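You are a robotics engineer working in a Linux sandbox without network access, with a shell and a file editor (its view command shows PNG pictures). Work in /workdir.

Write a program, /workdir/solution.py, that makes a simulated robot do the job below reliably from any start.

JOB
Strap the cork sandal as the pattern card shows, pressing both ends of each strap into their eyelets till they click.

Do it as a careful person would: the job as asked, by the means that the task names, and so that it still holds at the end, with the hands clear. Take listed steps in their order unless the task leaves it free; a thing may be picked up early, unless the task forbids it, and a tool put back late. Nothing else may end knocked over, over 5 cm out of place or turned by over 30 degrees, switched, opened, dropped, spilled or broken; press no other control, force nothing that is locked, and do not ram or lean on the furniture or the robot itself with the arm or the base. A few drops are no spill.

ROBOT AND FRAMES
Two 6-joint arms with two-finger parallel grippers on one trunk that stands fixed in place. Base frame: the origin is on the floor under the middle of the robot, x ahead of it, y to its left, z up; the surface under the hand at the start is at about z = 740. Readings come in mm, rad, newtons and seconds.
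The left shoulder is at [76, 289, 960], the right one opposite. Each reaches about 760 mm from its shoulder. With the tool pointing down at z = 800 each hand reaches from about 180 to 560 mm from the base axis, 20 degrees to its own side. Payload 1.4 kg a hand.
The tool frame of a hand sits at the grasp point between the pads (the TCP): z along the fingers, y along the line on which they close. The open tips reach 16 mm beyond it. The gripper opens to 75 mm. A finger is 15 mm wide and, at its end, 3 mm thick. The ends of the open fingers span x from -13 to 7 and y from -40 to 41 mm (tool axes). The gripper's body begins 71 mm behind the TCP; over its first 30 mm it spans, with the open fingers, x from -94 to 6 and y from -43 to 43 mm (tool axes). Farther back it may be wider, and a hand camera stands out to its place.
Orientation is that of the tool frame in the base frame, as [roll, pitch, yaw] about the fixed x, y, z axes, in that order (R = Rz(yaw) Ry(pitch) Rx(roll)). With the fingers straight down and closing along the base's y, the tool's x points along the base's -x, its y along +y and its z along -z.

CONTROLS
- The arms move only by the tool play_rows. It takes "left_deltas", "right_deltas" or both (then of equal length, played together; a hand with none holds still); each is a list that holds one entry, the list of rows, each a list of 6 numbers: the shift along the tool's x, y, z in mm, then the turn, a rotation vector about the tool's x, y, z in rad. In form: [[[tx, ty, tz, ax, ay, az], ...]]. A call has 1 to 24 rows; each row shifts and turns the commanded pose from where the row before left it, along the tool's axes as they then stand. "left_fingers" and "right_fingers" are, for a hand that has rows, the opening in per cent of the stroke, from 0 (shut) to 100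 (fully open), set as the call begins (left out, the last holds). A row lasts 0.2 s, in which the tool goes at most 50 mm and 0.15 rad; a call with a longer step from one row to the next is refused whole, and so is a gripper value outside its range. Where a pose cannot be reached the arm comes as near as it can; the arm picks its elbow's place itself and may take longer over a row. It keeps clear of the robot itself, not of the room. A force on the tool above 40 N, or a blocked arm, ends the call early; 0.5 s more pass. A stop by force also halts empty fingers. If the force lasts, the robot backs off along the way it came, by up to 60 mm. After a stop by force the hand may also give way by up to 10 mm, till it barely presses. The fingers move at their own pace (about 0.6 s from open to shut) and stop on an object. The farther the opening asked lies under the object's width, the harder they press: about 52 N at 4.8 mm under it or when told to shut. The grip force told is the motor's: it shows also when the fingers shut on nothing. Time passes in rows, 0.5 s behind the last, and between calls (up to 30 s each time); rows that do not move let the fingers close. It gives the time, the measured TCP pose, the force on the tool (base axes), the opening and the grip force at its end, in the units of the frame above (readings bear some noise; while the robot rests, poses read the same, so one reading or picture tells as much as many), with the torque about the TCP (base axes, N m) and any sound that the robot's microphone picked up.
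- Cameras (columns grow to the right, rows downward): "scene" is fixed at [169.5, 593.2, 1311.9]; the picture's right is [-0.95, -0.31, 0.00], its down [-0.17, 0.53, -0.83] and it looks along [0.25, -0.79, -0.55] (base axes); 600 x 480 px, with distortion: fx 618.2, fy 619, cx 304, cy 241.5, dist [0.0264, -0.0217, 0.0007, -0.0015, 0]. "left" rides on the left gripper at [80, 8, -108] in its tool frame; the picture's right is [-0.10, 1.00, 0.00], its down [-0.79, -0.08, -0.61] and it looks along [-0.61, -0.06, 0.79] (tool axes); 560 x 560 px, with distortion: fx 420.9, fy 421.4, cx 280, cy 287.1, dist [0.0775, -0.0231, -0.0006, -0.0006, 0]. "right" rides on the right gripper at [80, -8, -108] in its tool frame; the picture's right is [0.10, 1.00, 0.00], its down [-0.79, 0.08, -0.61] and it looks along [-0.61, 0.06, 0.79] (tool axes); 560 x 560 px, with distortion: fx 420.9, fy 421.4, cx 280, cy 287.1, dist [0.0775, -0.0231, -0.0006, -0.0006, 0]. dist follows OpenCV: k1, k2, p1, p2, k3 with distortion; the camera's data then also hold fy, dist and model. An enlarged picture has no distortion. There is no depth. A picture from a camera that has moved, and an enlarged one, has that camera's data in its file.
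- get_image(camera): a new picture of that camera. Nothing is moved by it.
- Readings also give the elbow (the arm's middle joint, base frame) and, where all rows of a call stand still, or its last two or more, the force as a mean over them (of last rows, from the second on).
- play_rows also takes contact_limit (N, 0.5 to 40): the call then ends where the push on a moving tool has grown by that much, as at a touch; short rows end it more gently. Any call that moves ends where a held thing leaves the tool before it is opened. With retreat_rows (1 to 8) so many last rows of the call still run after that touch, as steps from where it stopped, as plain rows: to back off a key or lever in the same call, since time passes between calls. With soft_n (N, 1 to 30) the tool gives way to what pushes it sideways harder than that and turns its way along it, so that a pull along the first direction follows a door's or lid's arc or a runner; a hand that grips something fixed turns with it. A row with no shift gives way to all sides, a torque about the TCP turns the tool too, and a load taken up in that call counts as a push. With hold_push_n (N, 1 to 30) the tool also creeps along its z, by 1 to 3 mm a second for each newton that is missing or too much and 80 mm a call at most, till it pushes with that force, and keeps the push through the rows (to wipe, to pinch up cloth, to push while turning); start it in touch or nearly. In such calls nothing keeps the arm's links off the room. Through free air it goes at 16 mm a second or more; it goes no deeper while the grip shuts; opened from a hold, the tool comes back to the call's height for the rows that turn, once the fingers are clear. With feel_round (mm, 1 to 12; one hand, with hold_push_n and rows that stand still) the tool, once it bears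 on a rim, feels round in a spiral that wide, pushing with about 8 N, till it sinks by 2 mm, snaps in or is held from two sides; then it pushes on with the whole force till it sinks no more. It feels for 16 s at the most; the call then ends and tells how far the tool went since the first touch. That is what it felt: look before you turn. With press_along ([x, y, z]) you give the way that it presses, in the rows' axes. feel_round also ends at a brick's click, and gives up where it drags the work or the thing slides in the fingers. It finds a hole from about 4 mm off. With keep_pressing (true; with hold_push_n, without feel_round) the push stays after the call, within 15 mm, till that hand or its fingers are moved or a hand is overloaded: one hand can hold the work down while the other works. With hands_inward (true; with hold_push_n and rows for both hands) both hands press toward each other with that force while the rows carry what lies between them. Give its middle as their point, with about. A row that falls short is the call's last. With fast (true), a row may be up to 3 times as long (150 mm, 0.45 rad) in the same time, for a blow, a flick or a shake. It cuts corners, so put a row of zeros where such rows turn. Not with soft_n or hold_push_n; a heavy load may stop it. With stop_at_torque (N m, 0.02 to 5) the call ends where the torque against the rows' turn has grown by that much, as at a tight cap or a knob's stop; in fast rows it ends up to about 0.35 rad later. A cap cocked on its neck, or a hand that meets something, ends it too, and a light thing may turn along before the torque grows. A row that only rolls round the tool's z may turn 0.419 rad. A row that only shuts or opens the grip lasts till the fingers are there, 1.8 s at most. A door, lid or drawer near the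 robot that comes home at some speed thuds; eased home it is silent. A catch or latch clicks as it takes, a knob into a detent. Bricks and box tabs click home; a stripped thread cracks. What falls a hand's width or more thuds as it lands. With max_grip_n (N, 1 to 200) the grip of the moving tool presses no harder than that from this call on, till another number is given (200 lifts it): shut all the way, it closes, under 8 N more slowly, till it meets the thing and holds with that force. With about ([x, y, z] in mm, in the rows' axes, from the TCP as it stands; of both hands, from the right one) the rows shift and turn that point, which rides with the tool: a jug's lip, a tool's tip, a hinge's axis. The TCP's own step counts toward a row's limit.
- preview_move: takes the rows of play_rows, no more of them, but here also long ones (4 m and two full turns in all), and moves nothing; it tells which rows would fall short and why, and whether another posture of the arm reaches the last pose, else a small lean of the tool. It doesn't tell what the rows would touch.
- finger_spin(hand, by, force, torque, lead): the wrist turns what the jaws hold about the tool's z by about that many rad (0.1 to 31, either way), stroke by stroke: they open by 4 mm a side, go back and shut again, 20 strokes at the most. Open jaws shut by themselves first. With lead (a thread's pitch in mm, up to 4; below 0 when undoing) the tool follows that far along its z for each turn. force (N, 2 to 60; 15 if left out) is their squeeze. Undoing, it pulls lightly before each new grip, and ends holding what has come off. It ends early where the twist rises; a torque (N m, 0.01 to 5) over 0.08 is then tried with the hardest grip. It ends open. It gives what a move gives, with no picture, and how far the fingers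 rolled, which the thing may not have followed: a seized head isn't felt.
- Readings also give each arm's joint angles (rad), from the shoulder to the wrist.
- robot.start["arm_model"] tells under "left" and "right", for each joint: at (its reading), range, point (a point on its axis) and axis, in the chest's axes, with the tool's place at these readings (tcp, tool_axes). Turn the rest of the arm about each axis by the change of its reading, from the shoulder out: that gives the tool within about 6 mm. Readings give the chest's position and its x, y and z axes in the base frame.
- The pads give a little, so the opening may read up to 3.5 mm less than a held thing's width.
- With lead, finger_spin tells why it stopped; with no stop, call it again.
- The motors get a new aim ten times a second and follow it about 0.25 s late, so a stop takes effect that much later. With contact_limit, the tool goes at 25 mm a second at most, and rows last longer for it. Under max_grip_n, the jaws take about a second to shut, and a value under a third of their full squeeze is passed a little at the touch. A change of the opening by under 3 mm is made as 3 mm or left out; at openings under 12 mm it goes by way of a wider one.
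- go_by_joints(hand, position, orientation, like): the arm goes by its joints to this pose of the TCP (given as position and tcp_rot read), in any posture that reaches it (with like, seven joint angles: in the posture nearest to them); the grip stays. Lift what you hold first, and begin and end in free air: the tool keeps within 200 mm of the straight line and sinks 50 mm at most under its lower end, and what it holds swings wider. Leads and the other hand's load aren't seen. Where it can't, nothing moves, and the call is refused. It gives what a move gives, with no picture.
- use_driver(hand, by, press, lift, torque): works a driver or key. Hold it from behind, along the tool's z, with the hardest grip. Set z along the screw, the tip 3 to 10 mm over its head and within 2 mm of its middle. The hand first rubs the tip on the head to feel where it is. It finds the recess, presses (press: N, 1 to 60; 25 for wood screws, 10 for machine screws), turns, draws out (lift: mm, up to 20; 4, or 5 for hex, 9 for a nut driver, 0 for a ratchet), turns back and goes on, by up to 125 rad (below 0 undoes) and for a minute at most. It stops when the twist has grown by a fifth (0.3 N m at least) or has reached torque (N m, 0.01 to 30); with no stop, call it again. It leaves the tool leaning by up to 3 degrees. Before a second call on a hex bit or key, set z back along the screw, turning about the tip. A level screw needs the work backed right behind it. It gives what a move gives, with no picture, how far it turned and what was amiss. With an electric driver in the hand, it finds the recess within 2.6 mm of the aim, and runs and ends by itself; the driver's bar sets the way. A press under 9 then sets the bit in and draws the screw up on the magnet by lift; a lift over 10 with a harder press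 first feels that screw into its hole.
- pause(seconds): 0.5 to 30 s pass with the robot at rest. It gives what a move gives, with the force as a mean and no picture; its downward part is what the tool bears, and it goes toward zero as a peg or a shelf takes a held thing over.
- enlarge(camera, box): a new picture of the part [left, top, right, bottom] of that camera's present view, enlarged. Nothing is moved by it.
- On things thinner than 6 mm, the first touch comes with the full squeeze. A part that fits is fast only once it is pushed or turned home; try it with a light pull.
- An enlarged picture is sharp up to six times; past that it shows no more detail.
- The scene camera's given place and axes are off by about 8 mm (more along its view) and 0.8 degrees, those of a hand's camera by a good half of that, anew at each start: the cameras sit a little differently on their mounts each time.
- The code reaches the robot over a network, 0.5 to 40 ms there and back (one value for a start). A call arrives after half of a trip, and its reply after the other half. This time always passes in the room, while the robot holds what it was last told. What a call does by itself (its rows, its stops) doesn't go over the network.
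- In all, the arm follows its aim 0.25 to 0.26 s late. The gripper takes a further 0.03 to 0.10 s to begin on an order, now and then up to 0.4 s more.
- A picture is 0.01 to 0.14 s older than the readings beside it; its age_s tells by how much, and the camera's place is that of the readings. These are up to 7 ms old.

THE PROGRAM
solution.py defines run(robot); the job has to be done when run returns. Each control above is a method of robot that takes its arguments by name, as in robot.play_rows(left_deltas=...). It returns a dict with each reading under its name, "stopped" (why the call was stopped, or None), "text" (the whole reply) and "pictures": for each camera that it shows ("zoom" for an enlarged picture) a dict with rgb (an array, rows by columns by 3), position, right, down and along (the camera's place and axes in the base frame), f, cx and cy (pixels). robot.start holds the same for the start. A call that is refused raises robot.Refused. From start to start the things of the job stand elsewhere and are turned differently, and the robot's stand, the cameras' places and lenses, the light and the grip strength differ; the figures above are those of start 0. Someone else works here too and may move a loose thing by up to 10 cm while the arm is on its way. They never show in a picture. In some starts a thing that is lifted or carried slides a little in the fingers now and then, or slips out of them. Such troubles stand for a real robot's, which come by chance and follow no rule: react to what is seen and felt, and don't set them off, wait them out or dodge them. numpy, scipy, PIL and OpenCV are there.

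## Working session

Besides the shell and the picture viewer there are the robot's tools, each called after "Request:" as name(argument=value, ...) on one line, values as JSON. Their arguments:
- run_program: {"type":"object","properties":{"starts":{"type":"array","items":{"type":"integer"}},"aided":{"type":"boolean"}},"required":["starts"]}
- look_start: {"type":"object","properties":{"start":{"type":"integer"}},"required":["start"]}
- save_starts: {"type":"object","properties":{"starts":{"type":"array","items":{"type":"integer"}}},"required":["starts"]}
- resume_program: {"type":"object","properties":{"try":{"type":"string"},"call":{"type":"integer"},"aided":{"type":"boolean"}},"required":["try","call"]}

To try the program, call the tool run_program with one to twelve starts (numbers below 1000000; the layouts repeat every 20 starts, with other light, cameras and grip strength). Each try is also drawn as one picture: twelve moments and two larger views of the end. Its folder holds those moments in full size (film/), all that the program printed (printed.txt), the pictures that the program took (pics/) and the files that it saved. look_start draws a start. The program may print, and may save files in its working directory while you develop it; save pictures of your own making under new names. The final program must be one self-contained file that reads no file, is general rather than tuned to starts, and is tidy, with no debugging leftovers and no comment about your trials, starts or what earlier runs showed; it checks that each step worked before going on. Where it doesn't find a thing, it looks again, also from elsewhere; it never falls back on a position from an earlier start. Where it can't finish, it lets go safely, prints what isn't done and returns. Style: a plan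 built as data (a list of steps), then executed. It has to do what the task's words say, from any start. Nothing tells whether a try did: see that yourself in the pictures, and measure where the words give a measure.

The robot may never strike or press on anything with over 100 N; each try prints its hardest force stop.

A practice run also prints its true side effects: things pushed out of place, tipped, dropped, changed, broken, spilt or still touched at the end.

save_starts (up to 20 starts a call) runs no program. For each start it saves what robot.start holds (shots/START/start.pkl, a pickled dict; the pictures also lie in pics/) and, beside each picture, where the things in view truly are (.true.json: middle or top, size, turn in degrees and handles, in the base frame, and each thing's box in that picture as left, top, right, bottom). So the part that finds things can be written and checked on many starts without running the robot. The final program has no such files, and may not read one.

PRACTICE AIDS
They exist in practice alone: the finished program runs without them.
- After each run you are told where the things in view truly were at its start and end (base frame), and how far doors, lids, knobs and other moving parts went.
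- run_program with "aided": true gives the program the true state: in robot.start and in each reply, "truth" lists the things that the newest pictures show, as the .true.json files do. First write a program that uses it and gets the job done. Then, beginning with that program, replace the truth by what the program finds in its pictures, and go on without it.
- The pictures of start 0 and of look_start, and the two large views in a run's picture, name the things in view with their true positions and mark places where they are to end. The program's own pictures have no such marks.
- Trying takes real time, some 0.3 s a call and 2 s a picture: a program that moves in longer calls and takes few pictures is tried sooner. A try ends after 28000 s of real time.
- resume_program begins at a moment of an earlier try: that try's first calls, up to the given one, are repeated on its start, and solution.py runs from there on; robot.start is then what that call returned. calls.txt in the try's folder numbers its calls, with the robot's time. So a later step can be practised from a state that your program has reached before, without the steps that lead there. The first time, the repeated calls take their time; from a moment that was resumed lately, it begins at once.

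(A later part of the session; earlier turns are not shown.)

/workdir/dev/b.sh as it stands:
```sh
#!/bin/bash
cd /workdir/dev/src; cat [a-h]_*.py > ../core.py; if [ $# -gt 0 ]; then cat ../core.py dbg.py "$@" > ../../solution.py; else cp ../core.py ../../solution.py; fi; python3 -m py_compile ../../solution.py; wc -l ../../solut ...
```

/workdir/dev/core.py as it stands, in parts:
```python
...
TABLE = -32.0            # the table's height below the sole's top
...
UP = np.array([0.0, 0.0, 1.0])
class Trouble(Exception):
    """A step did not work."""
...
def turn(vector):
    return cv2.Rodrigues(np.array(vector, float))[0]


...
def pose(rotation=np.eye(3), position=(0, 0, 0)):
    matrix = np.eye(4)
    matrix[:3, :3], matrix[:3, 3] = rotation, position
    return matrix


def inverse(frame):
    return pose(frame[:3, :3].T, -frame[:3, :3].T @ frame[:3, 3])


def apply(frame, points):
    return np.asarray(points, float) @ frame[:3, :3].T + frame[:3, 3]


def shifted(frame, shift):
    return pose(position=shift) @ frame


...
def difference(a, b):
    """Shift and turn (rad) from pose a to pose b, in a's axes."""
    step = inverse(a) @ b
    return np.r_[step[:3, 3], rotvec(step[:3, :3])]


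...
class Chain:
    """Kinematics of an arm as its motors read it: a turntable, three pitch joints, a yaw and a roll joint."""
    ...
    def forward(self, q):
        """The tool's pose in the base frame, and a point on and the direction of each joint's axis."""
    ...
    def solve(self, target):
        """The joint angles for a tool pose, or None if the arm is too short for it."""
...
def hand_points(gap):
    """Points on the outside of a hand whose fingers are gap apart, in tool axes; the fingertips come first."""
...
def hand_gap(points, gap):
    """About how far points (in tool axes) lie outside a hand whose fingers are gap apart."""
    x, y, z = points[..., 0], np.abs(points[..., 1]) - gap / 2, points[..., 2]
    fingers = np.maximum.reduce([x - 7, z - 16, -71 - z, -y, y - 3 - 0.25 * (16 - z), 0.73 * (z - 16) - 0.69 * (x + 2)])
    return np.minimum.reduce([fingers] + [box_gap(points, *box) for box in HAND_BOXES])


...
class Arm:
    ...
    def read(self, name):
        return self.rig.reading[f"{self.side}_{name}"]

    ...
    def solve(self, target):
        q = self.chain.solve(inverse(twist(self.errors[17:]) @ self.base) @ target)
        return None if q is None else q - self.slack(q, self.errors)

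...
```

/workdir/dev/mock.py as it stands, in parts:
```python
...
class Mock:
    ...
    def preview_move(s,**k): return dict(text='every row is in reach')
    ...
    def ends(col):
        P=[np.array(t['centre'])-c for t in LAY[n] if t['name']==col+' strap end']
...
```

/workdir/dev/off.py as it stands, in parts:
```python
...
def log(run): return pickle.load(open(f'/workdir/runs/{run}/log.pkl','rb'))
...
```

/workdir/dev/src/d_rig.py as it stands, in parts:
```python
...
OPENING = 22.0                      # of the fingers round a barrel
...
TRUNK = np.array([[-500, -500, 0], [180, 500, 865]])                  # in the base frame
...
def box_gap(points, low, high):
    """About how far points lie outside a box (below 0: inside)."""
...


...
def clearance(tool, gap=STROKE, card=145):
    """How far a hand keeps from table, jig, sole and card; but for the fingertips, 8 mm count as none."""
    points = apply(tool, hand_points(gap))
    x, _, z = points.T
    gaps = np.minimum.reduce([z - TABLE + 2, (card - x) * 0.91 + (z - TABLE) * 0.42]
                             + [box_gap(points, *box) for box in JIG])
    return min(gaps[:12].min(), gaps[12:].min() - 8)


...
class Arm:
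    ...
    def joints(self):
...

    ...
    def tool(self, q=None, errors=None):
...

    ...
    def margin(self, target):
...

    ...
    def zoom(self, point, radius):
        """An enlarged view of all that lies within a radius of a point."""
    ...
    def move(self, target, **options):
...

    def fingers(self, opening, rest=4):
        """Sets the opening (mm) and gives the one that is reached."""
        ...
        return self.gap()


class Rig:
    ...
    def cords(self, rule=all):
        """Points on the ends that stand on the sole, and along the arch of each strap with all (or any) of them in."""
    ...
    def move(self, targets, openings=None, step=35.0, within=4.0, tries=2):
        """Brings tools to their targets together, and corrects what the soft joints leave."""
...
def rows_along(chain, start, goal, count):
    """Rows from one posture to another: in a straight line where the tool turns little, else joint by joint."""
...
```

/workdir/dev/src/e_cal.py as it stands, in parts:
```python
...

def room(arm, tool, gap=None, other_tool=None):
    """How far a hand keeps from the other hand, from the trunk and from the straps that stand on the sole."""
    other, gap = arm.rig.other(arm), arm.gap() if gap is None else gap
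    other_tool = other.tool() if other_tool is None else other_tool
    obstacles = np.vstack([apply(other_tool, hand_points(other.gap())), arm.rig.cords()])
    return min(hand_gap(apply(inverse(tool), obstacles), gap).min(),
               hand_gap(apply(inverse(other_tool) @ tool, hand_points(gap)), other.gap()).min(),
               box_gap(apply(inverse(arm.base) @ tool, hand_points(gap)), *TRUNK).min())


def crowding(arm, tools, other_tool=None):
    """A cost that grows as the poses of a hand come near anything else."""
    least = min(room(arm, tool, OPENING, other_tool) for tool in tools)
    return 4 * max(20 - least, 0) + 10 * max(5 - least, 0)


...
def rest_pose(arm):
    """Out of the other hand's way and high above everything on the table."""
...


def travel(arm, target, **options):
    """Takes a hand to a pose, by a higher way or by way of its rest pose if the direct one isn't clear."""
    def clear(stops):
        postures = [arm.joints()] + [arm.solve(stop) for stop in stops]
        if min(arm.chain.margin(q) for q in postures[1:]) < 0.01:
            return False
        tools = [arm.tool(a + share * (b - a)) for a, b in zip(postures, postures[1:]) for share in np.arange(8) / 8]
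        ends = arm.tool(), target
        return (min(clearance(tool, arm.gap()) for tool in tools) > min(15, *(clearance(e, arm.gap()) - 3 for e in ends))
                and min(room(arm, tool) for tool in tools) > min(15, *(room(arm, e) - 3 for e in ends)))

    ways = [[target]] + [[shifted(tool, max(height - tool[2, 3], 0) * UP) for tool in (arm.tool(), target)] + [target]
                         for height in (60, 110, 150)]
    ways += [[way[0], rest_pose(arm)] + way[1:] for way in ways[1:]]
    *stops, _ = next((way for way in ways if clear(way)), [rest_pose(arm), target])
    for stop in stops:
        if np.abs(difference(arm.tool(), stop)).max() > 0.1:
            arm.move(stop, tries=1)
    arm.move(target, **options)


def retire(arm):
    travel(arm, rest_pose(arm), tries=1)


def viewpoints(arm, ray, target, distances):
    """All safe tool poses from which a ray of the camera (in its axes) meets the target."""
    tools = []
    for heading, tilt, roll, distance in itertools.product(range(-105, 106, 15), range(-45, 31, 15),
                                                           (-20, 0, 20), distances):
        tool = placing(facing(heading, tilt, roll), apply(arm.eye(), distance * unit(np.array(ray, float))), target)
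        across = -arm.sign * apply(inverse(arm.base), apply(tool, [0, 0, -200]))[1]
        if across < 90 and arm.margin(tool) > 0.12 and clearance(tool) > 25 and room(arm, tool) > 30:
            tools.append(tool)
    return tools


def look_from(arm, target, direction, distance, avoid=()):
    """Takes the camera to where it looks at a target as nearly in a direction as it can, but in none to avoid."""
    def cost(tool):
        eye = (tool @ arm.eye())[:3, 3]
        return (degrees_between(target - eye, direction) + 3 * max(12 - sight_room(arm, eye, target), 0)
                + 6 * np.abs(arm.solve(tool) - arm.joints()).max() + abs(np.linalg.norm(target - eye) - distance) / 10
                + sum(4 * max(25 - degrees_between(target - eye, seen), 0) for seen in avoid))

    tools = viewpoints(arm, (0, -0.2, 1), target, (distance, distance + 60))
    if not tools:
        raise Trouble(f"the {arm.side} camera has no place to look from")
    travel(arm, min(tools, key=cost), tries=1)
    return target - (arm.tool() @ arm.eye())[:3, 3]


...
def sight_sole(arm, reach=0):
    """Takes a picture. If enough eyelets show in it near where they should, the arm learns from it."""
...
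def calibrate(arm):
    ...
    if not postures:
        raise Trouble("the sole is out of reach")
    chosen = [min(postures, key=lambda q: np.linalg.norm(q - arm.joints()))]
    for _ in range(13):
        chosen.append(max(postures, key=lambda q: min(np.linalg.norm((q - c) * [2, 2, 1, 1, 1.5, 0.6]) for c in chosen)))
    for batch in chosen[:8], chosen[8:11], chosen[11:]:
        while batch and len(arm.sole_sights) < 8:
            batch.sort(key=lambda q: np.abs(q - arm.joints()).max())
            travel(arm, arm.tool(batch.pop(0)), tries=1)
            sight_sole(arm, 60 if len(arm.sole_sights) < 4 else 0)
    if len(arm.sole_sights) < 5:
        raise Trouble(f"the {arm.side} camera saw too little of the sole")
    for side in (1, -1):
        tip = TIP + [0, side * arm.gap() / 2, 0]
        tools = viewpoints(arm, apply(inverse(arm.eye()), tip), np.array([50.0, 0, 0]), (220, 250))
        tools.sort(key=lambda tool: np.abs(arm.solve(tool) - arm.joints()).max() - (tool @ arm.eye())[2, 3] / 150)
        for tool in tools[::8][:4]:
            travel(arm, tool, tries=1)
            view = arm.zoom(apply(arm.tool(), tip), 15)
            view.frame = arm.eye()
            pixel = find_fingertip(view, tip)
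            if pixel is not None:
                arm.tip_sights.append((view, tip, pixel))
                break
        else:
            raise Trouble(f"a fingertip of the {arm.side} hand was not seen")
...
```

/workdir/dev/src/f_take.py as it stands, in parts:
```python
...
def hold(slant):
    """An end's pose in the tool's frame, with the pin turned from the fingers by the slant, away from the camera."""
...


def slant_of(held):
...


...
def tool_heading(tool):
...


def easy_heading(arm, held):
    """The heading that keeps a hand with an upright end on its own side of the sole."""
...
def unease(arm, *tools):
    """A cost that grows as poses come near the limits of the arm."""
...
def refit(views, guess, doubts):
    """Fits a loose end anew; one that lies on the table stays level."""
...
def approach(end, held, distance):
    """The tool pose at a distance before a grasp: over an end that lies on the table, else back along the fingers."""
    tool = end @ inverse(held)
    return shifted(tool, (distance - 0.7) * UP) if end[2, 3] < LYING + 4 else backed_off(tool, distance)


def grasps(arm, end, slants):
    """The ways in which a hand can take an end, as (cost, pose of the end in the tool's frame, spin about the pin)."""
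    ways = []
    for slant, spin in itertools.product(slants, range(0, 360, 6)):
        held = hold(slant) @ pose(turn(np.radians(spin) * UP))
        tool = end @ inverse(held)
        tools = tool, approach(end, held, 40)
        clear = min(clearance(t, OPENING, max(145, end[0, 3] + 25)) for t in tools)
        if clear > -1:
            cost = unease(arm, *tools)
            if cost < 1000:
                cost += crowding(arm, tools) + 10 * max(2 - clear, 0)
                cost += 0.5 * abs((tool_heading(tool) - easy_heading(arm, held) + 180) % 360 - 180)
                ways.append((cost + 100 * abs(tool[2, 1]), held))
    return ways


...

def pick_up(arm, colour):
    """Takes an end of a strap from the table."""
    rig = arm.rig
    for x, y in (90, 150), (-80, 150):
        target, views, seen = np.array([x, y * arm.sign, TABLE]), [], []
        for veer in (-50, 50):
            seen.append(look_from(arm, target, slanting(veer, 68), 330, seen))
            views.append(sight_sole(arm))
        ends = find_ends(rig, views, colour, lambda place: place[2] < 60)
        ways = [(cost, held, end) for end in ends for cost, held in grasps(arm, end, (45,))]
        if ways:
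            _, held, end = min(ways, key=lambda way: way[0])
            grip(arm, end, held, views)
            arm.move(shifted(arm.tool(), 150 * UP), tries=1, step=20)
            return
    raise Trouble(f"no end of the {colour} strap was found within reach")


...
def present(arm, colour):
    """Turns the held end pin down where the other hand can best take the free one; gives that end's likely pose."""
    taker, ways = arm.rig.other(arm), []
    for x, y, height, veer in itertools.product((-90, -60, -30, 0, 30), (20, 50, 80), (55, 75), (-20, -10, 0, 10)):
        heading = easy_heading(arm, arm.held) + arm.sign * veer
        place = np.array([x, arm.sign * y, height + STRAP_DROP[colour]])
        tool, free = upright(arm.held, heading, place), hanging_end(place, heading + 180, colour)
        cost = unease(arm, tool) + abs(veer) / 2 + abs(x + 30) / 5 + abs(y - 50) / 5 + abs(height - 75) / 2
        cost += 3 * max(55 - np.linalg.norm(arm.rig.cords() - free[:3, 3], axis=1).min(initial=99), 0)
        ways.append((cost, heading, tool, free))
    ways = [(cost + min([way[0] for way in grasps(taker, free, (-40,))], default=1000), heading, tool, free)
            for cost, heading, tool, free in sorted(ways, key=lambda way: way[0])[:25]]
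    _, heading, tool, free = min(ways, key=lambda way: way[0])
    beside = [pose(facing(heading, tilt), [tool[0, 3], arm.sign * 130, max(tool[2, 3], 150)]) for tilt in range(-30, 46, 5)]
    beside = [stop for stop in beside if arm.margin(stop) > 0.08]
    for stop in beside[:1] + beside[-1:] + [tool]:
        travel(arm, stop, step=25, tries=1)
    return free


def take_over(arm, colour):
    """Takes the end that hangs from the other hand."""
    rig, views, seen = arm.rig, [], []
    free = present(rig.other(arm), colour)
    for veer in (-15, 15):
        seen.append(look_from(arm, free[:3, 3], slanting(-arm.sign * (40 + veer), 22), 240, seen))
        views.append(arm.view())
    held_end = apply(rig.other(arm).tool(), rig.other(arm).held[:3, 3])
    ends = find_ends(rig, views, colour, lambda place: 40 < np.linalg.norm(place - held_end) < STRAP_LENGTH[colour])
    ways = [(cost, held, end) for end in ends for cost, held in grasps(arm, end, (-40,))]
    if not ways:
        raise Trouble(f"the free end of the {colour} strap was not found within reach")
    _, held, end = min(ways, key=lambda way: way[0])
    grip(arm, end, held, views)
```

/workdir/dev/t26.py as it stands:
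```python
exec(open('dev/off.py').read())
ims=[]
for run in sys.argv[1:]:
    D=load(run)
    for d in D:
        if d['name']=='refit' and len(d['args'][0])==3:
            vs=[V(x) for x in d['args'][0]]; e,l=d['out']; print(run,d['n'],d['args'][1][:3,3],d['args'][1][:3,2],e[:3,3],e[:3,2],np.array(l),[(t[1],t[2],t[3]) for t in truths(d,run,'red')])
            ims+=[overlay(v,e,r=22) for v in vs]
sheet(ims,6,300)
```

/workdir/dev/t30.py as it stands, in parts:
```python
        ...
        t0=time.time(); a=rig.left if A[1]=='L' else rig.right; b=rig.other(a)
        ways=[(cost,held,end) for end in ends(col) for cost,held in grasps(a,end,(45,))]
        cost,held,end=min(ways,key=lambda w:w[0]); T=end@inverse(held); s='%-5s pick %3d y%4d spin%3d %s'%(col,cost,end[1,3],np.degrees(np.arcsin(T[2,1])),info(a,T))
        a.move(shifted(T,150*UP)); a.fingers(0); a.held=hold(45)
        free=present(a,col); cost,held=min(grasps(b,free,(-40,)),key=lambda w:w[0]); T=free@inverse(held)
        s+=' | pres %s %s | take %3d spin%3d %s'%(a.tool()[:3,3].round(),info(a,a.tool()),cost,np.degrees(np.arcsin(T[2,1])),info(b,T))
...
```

```bash
cd /workdir; python3 dev/trk.py 024_start0 48 60; echo; python3 dev/trk.py 024_start9 52 62; echo;  python3 dev/trk.py 024_start2 72 90; python3 dev/t26.py 024_start0 024_start9 024_start2
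```

```text
49 r 1 [391.3, -293.5, 920.3] err [ 0.3 -1.1 -0.9] [ 0.2 -0.5  0.2] [-0.3   0.6   1.5   1.33  1.01  0.46] [-4.3, 1.4, 0.0] 21.6 
50 r 16 [354.2, -145.1, 798.1] err [-0.7 -0.2 -0.6] [-0.1  0.2  0.3] [ 0.54  0.2   2.69 -0.54  1.71  0.13] [0.5, 1.4, 1.3] 21.6 
52 r 5 [356.9, -146.9, 771.6] err [-0.4 -0.7  0.4] [-0.2  0.2  0.3] [ 0.53  0.35  2.7  -0.7   1.71  0.12] [-0.9, 0.5, 4.2] 21.6 
54 r 3 [355.3, -147.0, 758.7] err [-0.9 -0.5  2. ] [-0.4  0.1 -0. ] [ 0.54  0.42  2.71 -0.78  1.72  0.12] [-9.5, -5.5, 18.4] 21.6 
55 r 1 [355.5, -147.5, 759.0] err [-1.1 -0.9  4. ] [-0.5 -0.2 -0.3] [ 0.54  0.42  2.71 -0.79  1.72  0.12] [-5.5, -2.3, 10.8] 21.6 stopped in row 1 (right hand): the force on the tool passed its limit at 44 N (the readings are from after the stop); the commanded pose is now the measured one

53 r 8 [333.6, -178.5, 920.8] err [-0.2 -1.1 -1.5] [0.2 0.4 0.1] [ 0.53  0.28  1.75  1.13  1.63 -0.53] [5.9, 4.6, -0.7] 74.9 
55 r 1 [333.3, -177.8, 921.3] err [-0.5 -0.4 -1. ] [0.2 0.2 0.1] [ 0.53  0.28  1.75  1.13  1.62 -0.53] [-0.9, -0.6, 0.3] 21.8 
56 r 11 [491.9, -42.8, 795.3] err [ 0.2 -1.5 -1. ] [-0.1  0.2 -0.4] [ 0.62  0.68  1.85 -0.12  1.9   0.3 ] [1.1, 1.7, 2.5] 21.8 
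58 r 5 [490.6, -40.2, 767.8] err [-1.  -1.1 -0.9] [ 0.1  0.4 -0.5] [ 0.63  0.75  1.85 -0.19  1.92  0.32] [-3.5, -2.3, 1.6] 21.8 
60 r 3 [491.5, -41.6, 761.2] err [ 0.1 -2.2  5.9] [ 0.5  0.4 -1. ] [ 0.63  0.78  1.85 -0.21  1.93  0.33] [-11.0, -5.5, 19.7] 21.4 
61 r 2 [491.4, -41.5, 762.9] err [ 1.1 -3.1 14.4] [ 1.7 -0.2 -1.9] [ 0.64  0.77  1.85 -0.21  1.95  0.32] [-6.2, -2.3, 6.1] 21.8 stopped in row 2 (right hand): the force on the tool passed its limit at 42 N (the readings are from after the stop); the commanded pose is now the measured one

72 r 13 [403.0, -242.4, 924.8] err [ 3.1  3.4 -0.3] [ 0.1  0.4 -0.3] [0.3  0.26 1.75 1.1  2.1  1.61] [2.7, -0.4, -1.4] 10.7 
73 r 12 [390.9, -253.3, 917.1] err [ 0.2 -1.5 -1.1] [ 0.1 -0.5  0. ] [-0.25  0.62  1.58  1.34  0.93  0.92] [-6.4, 2.0, 0.0] 10.7 
74 r 5 [395.5, -148.1, 894.1] err [ 0.9 -2.8  0.2] [ 0.3 -0.5  0.1] [0.02 0.59 1.74 1.02 0.81 1.24] [3.7, -0.3, -0.8] 10.7 
75 l 13 [291.1, -12.4, 930.0] err [-1.1 -0.3  2.5] [0.1 0.4 0.2] [0.93 0.02 2.13 0.33 1.75 0.8 ] [0.3, 0.3, 2.0] 75.0 
77 l 6 [309.4, 28.1, 905.0] err [-0.3  1.2 -0.6] [-0.2  0.3 -0.5] [ 0.72 -0.08  2.47 -0.14  1.37  0.18] [2.5, -3.7, 0.3] 75.0 
79 l 1 [308.5, 28.1, 905.5] err [-1.2  1.2 -0.1] [-0.2  0.2 -0.2] [ 0.72 -0.09  2.47 -0.14  1.38  0.18] [0.2, 0.8, -0.5] 21.6 
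80 l 8 [361.5, -68.0, 917.7] err [-3.1 -1.7  0.8] [ 0.5 -0.5 -0.2] [ 0.94  0.76  1.03  1.09  1.71 -0.14] [-6.4, 9.1, -2.2] 21.6 
81 l 1 [364.5, -65.3, 916.2] err [-2.3 -2.1  0.5] [ 0.3 -0.4 -0.1] [ 0.94  0.77  1.01  1.1   1.72 -0.14] [-5.1, 6.6, -2.8] 21.6 
83 l 5 [366.0, -62.4, 895.8] err [-3.2 -1.5  7.5] [ 0.1 -0.  -0.1] [ 0.94  0.78  1.07  1.04  1.72 -0.15] [-3.2, 3.2, -0.8] 21.6 
84 l 2 [366.3, -62.3, 895.6] err [-3.9 -0.6 14.4] [-0.1  0.4 -0. ] [ 0.93  0.78  1.07  1.04  1.72 -0.15] [-3.4, 4.7, -0.3] 21.6 
85 l 2 [366.4, -62.3, 895.6] err [-4.4  0.4 21.3] [-0.3  0.9 -0. ] [ 0.93  0.78  1.07  1.04  1.72 -0.15] [-4.6, 4.3, 0.3] 21.6 
87 l 4 [366.4, -62.3, 895.6] err [-7.8  2.7 41.8] [-0.5  1.3  0. ] [ 0.93  0.78  1.07  1.04  1.72 -0.15] [-3.8, 4.9, -0.4] 21.6 
88 l 4 [366.4, -62.3, 895.6] err [-11.2   5.3  62.4] [-0.7  1.6  0. ] [ 0.93  0.78  1.07  1.04  1.72 -0.15] [-3.7, 4.3, -1.5] 21.6 
89 l 4 [366.5, -62.3, 895.6] err [-14.5   7.9  82.9] [-0.9  1.9  0. ] [ 0.93  0.78  1.07  1.04  1.72 -0.15] [-1.5, 4.6, -0.5] 21.6 
024_start0 51 [ 33.48 -78.46 -27.15] [ 0.95  0.3  -0.  ] [ 34.07 -78.06 -26.72] [ 0.95  0.3  -0.  ] [42.  62.3 28.7] [(array([-120., -123.,  -26.]), -73.0, 90), (array([ 31., -78., -26.]), -73.0, 90)]
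024_start0 53 [ 34.07 -78.06 -26.72] [0.95 0.3  0.  ] [ 33.38 -79.02 -26.1 ] [0.95 0.3  0.  ] [42.7 61.6 33.6] [(array([-120., -123.,  -26.]), -73.0, 90), (array([ 31., -78., -26.]), -73.0, 90)]
024_start9 57 [ 68.63 -72.55 -26.94] [ 0.98  0.19 -0.  ] [ 68.96 -70.97 -28.09] [ 0.98  0.18 -0.  ] [44.1 49.7 28.7] [(array([-89., -94., -26.]), -82.0, 90), (array([ 68., -72., -26.]), -82.0, 90)]
024_start9 59 [ 68.96 -70.97 -28.09] [0.98 0.18 0.  ] [ 67.83 -71.14 -27.5 ] [ 0.99  0.17 -0.  ] [36.4 46.2 34.3] [(array([-89., -94., -26.]), -82.0, 90), (array([ 68., -72., -26.]), -82.0, 90)]
024_start2 64 [ 103.91 -132.08  -28.5 ] [ 1.   -0.05 -0.  ] [ 104.48 -132.24  -27.75] [ 1.   -0.05 -0.  ] [55.3 42.  32.9] [(array([ -55., -122.,  -26.]), -93.0, 90), (array([ 103., -130.,  -26.]), -93.0, 90)]
024_start2 67 [ 104.48 -132.24  -27.75] [ 1.   -0.05  0.  ] [ 103.56 -132.85  -27.98] [ 1.   -0.05  0.  ] [56.  39.9 34.3] [(array([ -55., -122.,  -26.]), -93.0, 90), (array([ 103., -130.,  -26.]), -93.0, 90)]
024_start2 82 [-106.61   70.12   85.02] [-0.11  0.51 -0.85] [-109.42   73.81   82.65] [-0.12  0.52 -0.85] [54.6 48.3 56.7] [(array([-110.,   74.,   82.]), -178.0, 33), (array([-89., -21., 112.]), -153.0, 0)]
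024_start2 86 [-109.42   73.81   82.65] [-0.12  0.52 -0.85] [-109.74   73.69   82.46] [-0.12  0.52 -0.85] [53.9 48.3 58.1] [(array([-110.,   74.,   82.]), -178.0, 33), (array([-89., -21., 112.]), -153.0, 0)]
```

View /workdir/runs/024_start2/film.png

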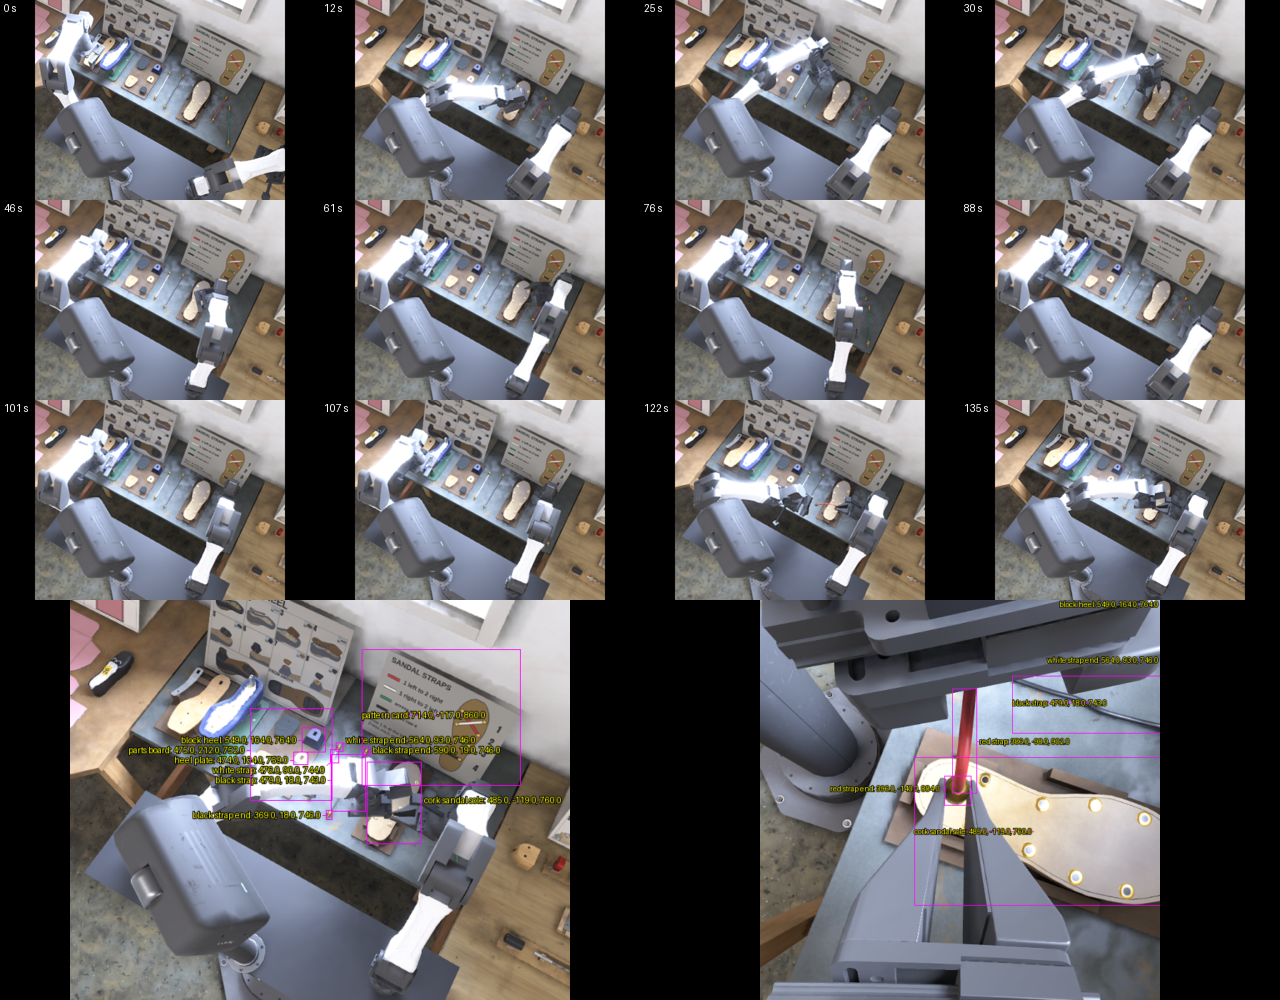

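```bash
cd /workdir; python3 dev/trk.py 022_start0 48 57; python3 dev/trk.py 022_start2 56 63; python3 dev/trk.py 024_start2 63 70; cat > dev/t32.py <<'E'
exec(open('/workdir/dev/off.py').read())
P=lambda o,h:pose(Rotation.from_euler('xyz',o[h+'_tcp_rot']).as_matrix(),o[h+'_position'])
def rm(T,O):
    a=hand_gap(apply(inverse(T)@O,hand_points(11)),22); b=hand_gap(apply(inverse(O)@T,hand_points(22)),11)
    return min(a.min(),b.min()),(('other',hand_points(11)[a.argmin()],apply(inverse(T)@O,hand_points(11))[a.argmin()].round()) if a.min()<b.min() else ('own',hand_points(22)[b.argmin()],apply(inverse(O)@T,hand_points(22))[b.argmin()].round()))
for run,n in (('024_start2',89),('022_start2',80),('022_start0',73)):
    o=log(run)[n][2]; T,O=P(o,'left'),P(o,'right'); print(run,rm(T,O),'camera in left frame',apply(inverse(T)@O,[87,-8,-117]),o['left_elbow'],o['right_elbow'], apply(T,[-44,0,-166]),apply(O,[-44,0,-166]))
    C=Chain(log(run)[0][2],'left'); print(apply(inverse(T),C.forward(C.solve(T))[1][2:]))
E
python3 dev/t32.py
```

```text
48 r 1 [394.4, -290.6, 921.1] err [ 0.4  0.  -0.2] [ 0.3 -0.3  0. ] [-0.29  0.61  1.48  1.34  1.02  0.47] [1.8, 0.0, 1.2] 25.5 
49 r 16 [324.2, -154.5, 790.1] err [-2.5  1.4 -1.3] [-0.2  0.3  0.2] [ 0.57  0.15  2.81 -0.61  1.74  0.16] [4.1, 1.8, -3.5] 25.5 
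51 r 1 [341.8, -151.0, 771.9] err [-2.8  1.  -0.6] [0.1 0.2 0.2] [ 0.56  0.31  2.76 -0.72  1.74  0.14] [-2.4, -0.9, 2.7] 25.5 
53 r 4 [354.9, -149.9, 759.0] err [-2.1 -1.   0.1] [0.5 0.1 0.1] [ 0.54  0.41  2.71 -0.77  1.73  0.12] [-10.5, -5.6, 16.5] 25.5 
54 r 1 [354.9, -149.5, 758.8] err [-1.2 -2.5  0.7] [0.7 0.1 0.1] [ 0.53  0.41  2.71 -0.77  1.72  0.12] [-13.0, -6.6, 19.6] 25.2 
55 r 1 [354.4, -148.2, 758.8] err [-0.9 -2.8  1.3] [ 0.8  0.2 -0.2] [ 0.54  0.41  2.71 -0.77  1.73  0.12] [-15.3, -10.4, 21.9] 25.2 
56 r 6 [356.5, -144.9, 759.3] err [1.2 0.5 1.8] [ 0.  -0.2 -0.1] [ 0.54  0.42  2.7  -0.78  1.72  0.12] [-5.4, -2.1, 12.7] 10.6 
57 r 8 [357.6, -146.3, 906.5] err [-0.7 -0.5 -0.4] [ 0.2  0.2 -0.1] [ 0.53 -0.19  2.47  0.07  1.71  0.12] [-0.8, -0.1, -3.5] 10.6 
56 r 1 [510.3, -321.6, 924.0] err [-0.8 -0.4  0.4] [ 0.1 -0.5  0.1] [-0.34  0.72  1.28  1.08  0.96  1.08] [1.9, -0.5, 0.6] 25.9 
57 r 17 [548.5, -242.9, 791.7] err [-1.4 -0.1 -2.4] [-0.   0.8  0.2] [ 0.15  0.63  2.   -0.31  1.71  0.17] [4.2, 0.7, -2.5] 25.9 
59 r 1 [563.9, -244.2, 776.9] err [-2.7  1.  -1.4] [-0.2  0.6  0.1] [ 0.14  0.71  1.95 -0.35  1.72  0.15] [-5.0, -1.0, 3.4] 25.9 
60 r 1 [565.9, -245.9, 776.8] err [-1.8  0.4 -0.3] [-0.3  0.2  0.2] [ 0.14  0.72  1.94 -0.35  1.72  0.15] [-3.7, -0.3, 2.4] 25.9 
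62 r 4 [577.7, -247.1, 763.1] err [-1.2  1.   0.7] [-0.   0.3  0.1] [ 0.14  0.79  1.87 -0.34  1.72  0.15] [-8.0, 0.1, 4.9] 26.1 
63 r 6 [578.9, -246.9, 763.3] err [0.  1.2 0.9] [-0.  -0.1  0.1] [ 0.14  0.79  1.87 -0.35  1.72  0.15] [-2.0, -0.5, 4.6] 10.5 
63 r 17 [575.9, -244.9, 799.2] err [-0.5  1.2 -1.7] [-0.2  0.7  0.1] [ 0.14  0.68  1.86 -0.22  1.7   0.14] [4.1, 0.7, -0.9] 22.1 
65 r 4 [578.7, -246.0, 778.8] err [0.4 1.5 0.6] [-0.1  0.4  0.1] [ 0.14  0.74  1.87 -0.31  1.71  0.14] [-0.4, -0.4, 3.0] 22.1 
66 r 1 [578.1, -247.1, 775.9] err [0.9 0.6 0.1] [-0.   0.2  0.3] [ 0.13  0.75  1.87 -0.31  1.71  0.14] [-1.0, -0.3, 2.3] 22.1 
68 r 3 [575.7, -247.2, 763.3] err [-0.1  0.1  1.4] [ 0.1 -0.   0.4] [ 0.13  0.78  1.89 -0.36  1.71  0.14] [-1.3, 1.7, 3.9] 22.1 
69 r 1 [576.6, -247.2, 763.2] err [-0.2 -0.3  2.5] [0.1 0.  0.1] [ 0.13  0.78  1.88 -0.35  1.71  0.14] [-6.7, -0.8, 5.0] 22.1 
70 r 6 [577.0, -246.8, 763.3] err [0.2 0.1 2.6] [ 0.1 -0.1  0.2] [ 0.13  0.78  1.88 -0.35  1.71  0.14] [-3.6, 0.2, 3.6] 10.7 
024_start2 (np.float64(18.075189221641438), ('other', array([  99.,  -17., -107.]), array([-118.,  -14., -125.]))) camera in left frame [-134.61   -9.35 -119.24] [182.1, 134.0, 1146.9] [227.0, -296.0, 1179.1] [ 343.05  -82.43 1064.53] [ 430.69 -291.12  981.2 ]
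[[ 198.11  -14.32 -311.23]
 [ -42.44   10.76 -239.47]
 [ -83.06    5.78 -166.33]
 [ -44.02    0.02 -130.98]]
022_start2 (np.float64(13.959836599559978), ('other', array([  99.,  -17., -107.]), array([-114.,  -13., -127.]))) camera in left frame [-130.49   -7.62 -122.23] [190.0, 128.1, 1137.0] [225.0, -296.1, 1181.2] [ 351.13  -83.75 1063.92] [ 428.21 -291.45  979.94]
[[ 199.39  -46.72 -287.5 ]
 [ -43.15    4.06 -240.16]
 [ -82.57    8.47 -166.32]
 [ -44.02    0.02 -130.97]]
022_start0 (np.float64(20.72514588162565), ('other', array([  99.,  -17., -107.]), array([-121.,  -24., -138.]))) camera in left frame [-136.45  -16.26 -134.77] [136.9, 185.1, 1196.0] [154.1, -280.9, 1213.1] [ 278.35  -26.67 1052.66] [ 342.68 -241.6   980.  ]
[[ 175.5   -62.09 -348.27]
 [ -45.     -4.34 -240.13]
 [ -82.46    8.9  -166.34]
 [ -43.92   -0.02 -130.96]]
```

```bash
cd /workdir; python3 - <<'E'
p='/workdir/dev/src/e_cal.py'; s=open(p).read()
a=s.index('def room('); b=s.index('def crowding')
s=s[:a]+'''def room(arm, tool, gap=None, other_tool=None):
    """How far a hand keeps from the trunk, from the straps on the sole and from a margin round the other hand."""
    other, gap = arm.rig.other(arm), arm.gap() if gap is None else gap
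    between = inverse(tool) @ (other.tool() if other_tool is None else other_tool)
    return min(box_gap(apply(inverse(arm.base) @ tool, hand_points(gap)), *TRUNK).min(),
               hand_gap(apply(inverse(tool), arm.rig.cords()), gap).min(initial=np.inf),
               hand_gap(apply(between, hand_points(other.gap())), gap).min() - 15,
               hand_gap(apply(inverse(between), hand_points(gap)), other.gap()).min() - 15)


'''+s[b:]
a=s.index('def travel('); b=s.index('def retire')
s=s[:a]+'''def admitted(arm, stops):
    """Whether the robot finds that it can take a hand through these poses."""
    postures = [arm.joints()] + [arm.solve(stop) for stop in stops]
    if min(arm.chain.margin(q) for q in postures[1:]) < 0.01:
        return False
    rows = np.vstack([rows_along(arm.chain, a, b, 4) for a, b in zip(postures, postures[1:])])
    return "fall short" not in arm.rig.robot.preview_move(**{f"{arm.side}_deltas": [rows.tolist()]})["text"]


def route(arm, target, then=()):
    """The stops on the clearest way to a pose from which the hand can go on to some others, or None."""
    def least_gap(tools):
        return np.array([min(clearance(tool, arm.gap()) for tool in tools), min(room(arm, tool) for tool in tools)])

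    def shortfall(stops):
        postures = [arm.joints()] + [arm.solve(stop) for stop in stops]
        if any(q is None for q in postures):
            return np.inf
        tools = [arm.tool(a + share * (b - a)) for a, b in zip(postures, postures[1:]) for share in np.arange(8) / 8]
        return max(0, *(wanted - least_gap(tools)))

    wanted = np.minimum(least_gap([arm.tool(), target]) - 3, 15)
    ways = [[target]] + [[shifted(tool, max(height - tool[2, 3], 0) * UP) for tool in (arm.tool(), target)] + [target]
                         for height in (60, 110, 150)]
    if arm.held is None:
        ways += [[way[0], rest_pose(arm)] + way[1:] for way in ways[1:]]
    for allowed in (0, 12):
        for way in ways:
            if shortfall(way) <= allowed and admitted(arm, way + list(then)):
                return way
    return None


def follow(arm, stops, **options):
    if stops is None:
        raise Trouble(f"the {arm.side} hand has no free way")
    for stop in stops[:-1]:
        if np.abs(difference(arm.tool(), stop)).max() > 0.1:
            arm.move(stop, **{**options, "tries": 1})
    arm.move(stops[-1], **options)


def travel(arm, *targets, **options):
    """Takes a hand to the first of some poses to which there is a way."""
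    follow(arm, next(filter(None, (route(arm, target) for target in targets)), None), **options)


'''+s[b:]
s=s.replace('''    tools = viewpoints(arm, (0, -0.2, 1), target, (distance, distance + 60))
    if not tools:
        raise Trouble(f"the {arm.side} camera has no place to look from")
    travel(arm, min(tools, key=cost), tries=1)
''','''    travel(arm, *sorted(viewpoints(arm, (0, -0.2, 1), target, (distance, distance + 60)), key=cost)[:8], tries=1)
''')
s=s.replace("room(arm, tool) > 30","room(arm, tool) > 20")
s=s.replace('''            travel(arm, arm.tool(batch.pop(0)), tries=1)
            sight_sole(arm, 60 if len(arm.sole_sights) < 4 else 0)''','''            stops = route(arm, arm.tool(batch.pop(0)))
            if stops:
                follow(arm, stops, tries=1)
                sight_sole(arm, 60 if len(arm.sole_sights) < 4 else 0)''')
s=s.replace('''        for tool in tools[::8][:4]:
            travel(arm, tool, tries=1)''','''        for first in range(0, 32, 8):
            travel(arm, *tools[first:first + 8], tries=1)''')
open(p,'w').write(s)

p='/workdir/dev/src/f_take.py'; s=open(p).read()
s=s.replace("shifted(tool, (distance - 0.7) * UP)","shifted(tool, (distance + 0.5) * UP)")
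a=s.index('def grasps('); b=s.index('def pick_up')
s=s[:a]+'''def grasps(arm, end, slant):
    """The ways in which a hand can take an end, as (cost, the end, its pose in the tool's frame)."""
    ways = []
    for spin, aside in itertools.product(range(0, 360, 6), (0, -3, 3) if end[2, 3] < 0 else (0,)):
        held = shifted(hold(slant), [0, aside, 0]) @ pose(turn(np.radians(spin) * UP))
        tools = end @ inverse(held), approach(end, held, 40)
        clear = min(clearance(tool, OPENING, max(145, end[0, 3] + 25)) for tool in tools)
        if clear > 0 and unease(arm, *tools) < 1000:
            veer = abs((tool_heading(tools[0]) - easy_heading(arm, held) + 180) % 360 - 180)
            ways.append((unease(arm, *tools) + crowding(arm, tools) + 15 * max(3 - clear, 0) + 3 * abs(aside)
                         + veer / 2 + 70 * abs(tools[0][2, 1]), end, held))
    return ways


def grip(arm, ways, views):
    """Comes up to a loose end by the best of some ways, looks again as it does, and takes it by the barrel."""
    arm.fingers(OPENING, 1)
    for _, end, held in sorted(ways, key=lambda way: way[0])[:12]:
        stops = route(arm, approach(end, held, 40), [approach(end, held, -6)])
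        if stops:
            break
    else:
        raise Trouble("no end of the strap is within reach")
    follow(arm, stops)
    for distance, within in (14, 2), (4, 1.2):
        fitted, lengths = refit(views + [arm.zoom(end[:3, 3], 24)], end, [1.5] * len(views) + [0.1])
        if lengths[-1] < 18:
            raise Trouble("the strap's end is no longer where it was seen")
        swing = np.cross(end[:3, 2], fitted[:3, 2])
        end = pose(turn(swing) @ end[:3, :3], fitted[:3, 3])
        arm.move(approach(end, held, distance), step=6, within=within)
    arm.move(approach(end, held, 0), step=2, tries=1)
    if not 8.5 < arm.fingers(0, 6) < 13:
        arm.fingers(OPENING)
        arm.move(approach(end, held, 40), tries=1)
        raise Trouble("the fingers missed the barrel")
    held = inverse(arm.tool()) @ end
    arm.held = pose(hold(slant_of(held))[:3, :3], held[:3, 3] * [1, 0, 1])


'''+s[b:]
s=s.replace('''        ways = [(cost, held, end) for end in ends for cost, held in grasps(arm, end, (45,))]
        if ways:
            _, held, end = min(ways, key=lambda way: way[0])
            grip(arm, end, held, views)''','''        ways = [way for end in ends for way in grasps(arm, end, 45)]
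        if ways:
            grip(arm, ways, views)''')
s=s.replace("grasps(taker, free, (-40,))","grasps(taker, free, -40)")
a=s.index("    ways = [(cost, held, end) for end in ends for cost, held in grasps(arm, end, (-40,))]")
s=s[:a]+"    grip(arm, [way for end in ends for way in grasps(arm, end, -40)], views)\n"
open(p,'w').write(s)
p='/workdir/dev/src/d_rig.py'; s=open(p).read()
s=s.replace("z - TABLE + 2,","z - TABLE + 2.5,")
open(p,'w').write(s)
p='/workdir/dev/t30.py'; s=open(p).read()
s=s.replace("ways=[(cost,held,end) for end in ends(col) for cost,held in grasps(a,end,(45,))]","ways=[w for end in ends(col) for w in grasps(a,end,45)]").replace("cost,held,end=min","cost,end,held=min").replace("cost,held=min(grasps(b,free,(-40,))","cost,_,held=min(grasps(b,free,-40)")
s=s.replace("s='%-5s pick %3d y%4d","s='%-5s pick %3d a%d y%4d").replace("(col,cost,end[1,3]","(col,cost,held[1,3],end[1,3]")
open(p,'w').write(s)
E
dev/b.sh x4.py; (python3 dev/t30.py 2 9 > /tmp/a.txt 2>&1 & python3 dev/t30.py 1 0 >/tmp/b.txt 2>&1; wait; cat /tmp/a.txt /tmp/b.txt | cut -c1-170)
```

```text
1299 ../../solution.py
layout 2 [ 485 -119  772]
red   pick  36 a0 y-130 spin  0 h  -2 m0.53 r185 c  3 | pres [-87. -31. 121.] h -74 m0.47 r171 c 97 | take  18 spin  8 h -59 m0.32 r 19 c 74
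        first h -87 m0.34 r 22 c  3 | escort h -14 m0.31 r 20 c 71 aside 44 at [-4. 85. 70.] | second h -48 m0.22 r 64 c  4 | obs aside 86 dip 29 dist 320 sight 13 t4
white pick  36 a0 y 212 spin  0 h   1 m0.48 r117 c  3 | pres [-27.  91. 144.] h  75 m0.29 r106 c125 | take  12 spin -6 h  58 m0.52 r 22 c 75
        first h  78 m0.15 r 18 c  3 | escort h   5 m0.63 r 25 c 51 aside -44 at [-37. -93.  50.] | second h  59 m0.42 r 11 c  4 | obs aside -83 dip 29 dist 320 sight 13 t
green pick  48 a0 y-170 spin  0 h  22 m0.60 r 75 c  3 | pres [-29. -61. 165.] h -84 m0.34 r 93 c141 | take  13 spin  6 h -61 m0.30 r 20 c 75
        first h -78 m0.37 r 20 c  3 | escort h  -5 m0.38 r 20 c 71 aside 44 at [-18.  83.  70.] | second h -51 m0.38 r 23 c  4 | obs aside 74 dip 29 dist 320 sight 12 t6
black pick  37 a0 y 138 spin  0 h   0 m0.35 r 43 c  3 | pres [-85.  60. 191.] h  65 m0.30 r 94 c167 | take   3 spin -1 h  53 m0.70 r 30 c 76
        first h  66 m0.31 r 26 c  3 | escort h   5 m0.57 r 21 c 71 aside -43 at [-59. -61.  70.] | second h  51 m0.69 r 22 c  4 | obs aside -74 dip 29 dist 320 sight 12 t
layout 9 [435.  31. 772.]
red   pick  74 a3 y -72 spin  0 h   7 m0.55 r 98 c  1 | pres [-55. -30. 121.] h -64 m0.43 r164 c 97 | take   9 spin  0 h -65 m0.54 r 25 c 76
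        first h -75 m0.35 r 25 c  3 | escort h  -5 m0.58 r 20 c 71 aside 42 at [-22.  82.  70.] | second h -51 m0.51 r 63 c  4 | obs aside 74 dip 29 dist 320 sight 12 t5
white pick  30 a0 y 217 spin  0 h  13 m0.67 r 87 c  3 | pres [-27.  61. 144.] h  74 m0.46 r 93 c120 | take  12 spin -6 h  58 m0.47 r 22 c 75
        first h  84 m0.37 r 19 c  3 | escort h  14 m0.52 r 20 c 71 aside -41 at [ -9. -85.  70.] | second h  59 m0.43 r 11 c  4 | obs aside -83 dip 29 dist 320 sight 13 t
green pick  42 a0 y-175 spin  0 h   9 m0.59 r 86 c  3 | pres [-27. -61. 165.] h -75 m0.41 r 95 c141 | take   8 spin  6 h -51 m0.59 r 20 c 75
        first h -75 m0.35 r 19 c  3 | escort h  -5 m0.64 r 20 c 71 aside 42 at [-22.  82.  70.] | second h -51 m0.63 r 23 c  4 | obs aside 74 dip 29 dist 320 sight 12 t7
black pick  35 a0 y 134 spin  0 h   3 m0.58 r 38 c  3 | pres [-57.  61. 191.] h  74 m0.43 r 92 c167 | take   4 spin -2 h  51 m0.61 r 24 c 76
        first h  75 m0.48 r 26 c  3 | escort h  14 m0.64 r 19 c 71 aside -32 at [ -7. -85.  70.] | second h  51 m0.64 r 22 c  4 | obs aside -74 dip 29 dist 320 sight 12 t
layout 1 [385.  31. 772.]
red   pick  79 a3 y -75 spin  5 h  -2 m0.60 r 74 c  1 | pres [-55. -30. 121.] h -65 m0.45 r114 c 97 | take   9 spin  0 h -65 m0.60 r 25 c 76
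        first h -75 m0.37 r 25 c  3 | escort h  -5 m0.64 r 20 c 71 aside 41 at [-22.  82.  70.] | second h -51 m0.59 r 63 c  4 | obs aside 74 dip 29 dist 320 sight 12 t6
white pick  38 a0 y 137 spin  0 h  -1 m0.68 r 43 c  3 | pres [-27.  61. 144.] h  74 m0.55 r 93 c120 | take  12 spin -6 h  58 m0.53 r 22 c 75
        first h  84 m0.34 r 19 c  3 | escort h  14 m0.58 r 20 c 71 aside -41 at [ -9. -85.  70.] | second h  59 m0.52 r 11 c  4 | obs aside -83 dip 29 dist 320 sight 13 t
green pick  40 a0 y-123 spin  0 h   5 m0.66 r 34 c  3 | pres [-27. -61. 165.] h -75 m0.35 r 95 c141 | take   8 spin  6 h -51 m0.64 r 20 c 75
        first h -75 m0.29 r 19 c  3 | escort h  -5 m0.69 r 17 c 71 aside 41 at [-22.  82.  70.] | second h -51 m0.69 r 23 c  4 | obs aside 74 dip 29 dist 320 sight 12 t7
black pick 138 a0 y  79 spin-12 h   0 m0.66 r  7 c  0 | pres [-57.  61. 191.] h  74 m0.53 r 92 c167 | take   4 spin -2 h  51 m0.66 r 24 c 76
        first h  75 m0.42 r 25 c  3 | escort h   5 m0.66 r 13 c 71 aside -41 at [-22. -82.  70.] | second h  63 m0.69 r 20 c  4 | obs aside 69 dip 33 dist 320 sight 12 t8
layout 0 [335. -69. 772.]
red   pick  70 a3 y -78 spin  0 h  16 m0.35 r 16 c  3 | pres [-57. -31. 121.] h -74 m0.55 r 60 c 97 | take  14 spin  0 h -75 m0.52 r 25 c 76
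        first h -75 m0.57 r 26 c  3 | escort h -14 m0.58 r 19 c 71 aside 32 at [-7. 85. 70.] | second h -51 m0.56 r 63 c  4 | obs aside 74 dip 29 dist 320 sight 12 t5
white pick  41 a0 y 151 spin  0 h  -7 m0.61 r 24 c  3 | pres [-25.  60. 144.] h  65 m0.39 r 95 c120 | take   7 spin -4 h  53 m0.68 r 24 c 75
        first h  69 m0.33 r 15 c  3 | escort h  14 m0.60 r 18 c 71 aside -28 at [-16. -83.  70.] | second h  59 m0.66 r 11 c  4 | obs aside -83 dip 29 dist 320 sight 13 t
green pick  36 a0 y-171 spin  0 h  -1 m0.64 r 72 c  3 | pres [-27. -61. 165.] h -74 m0.53 r 91 c141 | take   8 spin  6 h -51 m0.57 r 20 c 75
        first h -78 m0.55 r 20 c  3 | escort h  -5 m0.60 r 13 c 71 aside 47 at [-32.  79.  70.] | second h -57 m0.64 r 25 c  4 | obs aside -74 dip 33 dist 320 sight 12 t7
black pick  28 a0 y 141 spin  0 h  17 m0.60 r 27 c  3 | pres [-55.  60. 191.] h  65 m0.33 r 85 c167 | take   3 spin -1 h  53 m0.44 r 21 c 76
        first h  59 m0.33 r 23 c  1 | escort h  95 m0.46 r 22 c 71 aside 23 at [-42. -74.  70.] | second h  87 m0.45 r 21 c  4 | obs aside 49 dip 43 dist 320 sight 7 t8
```

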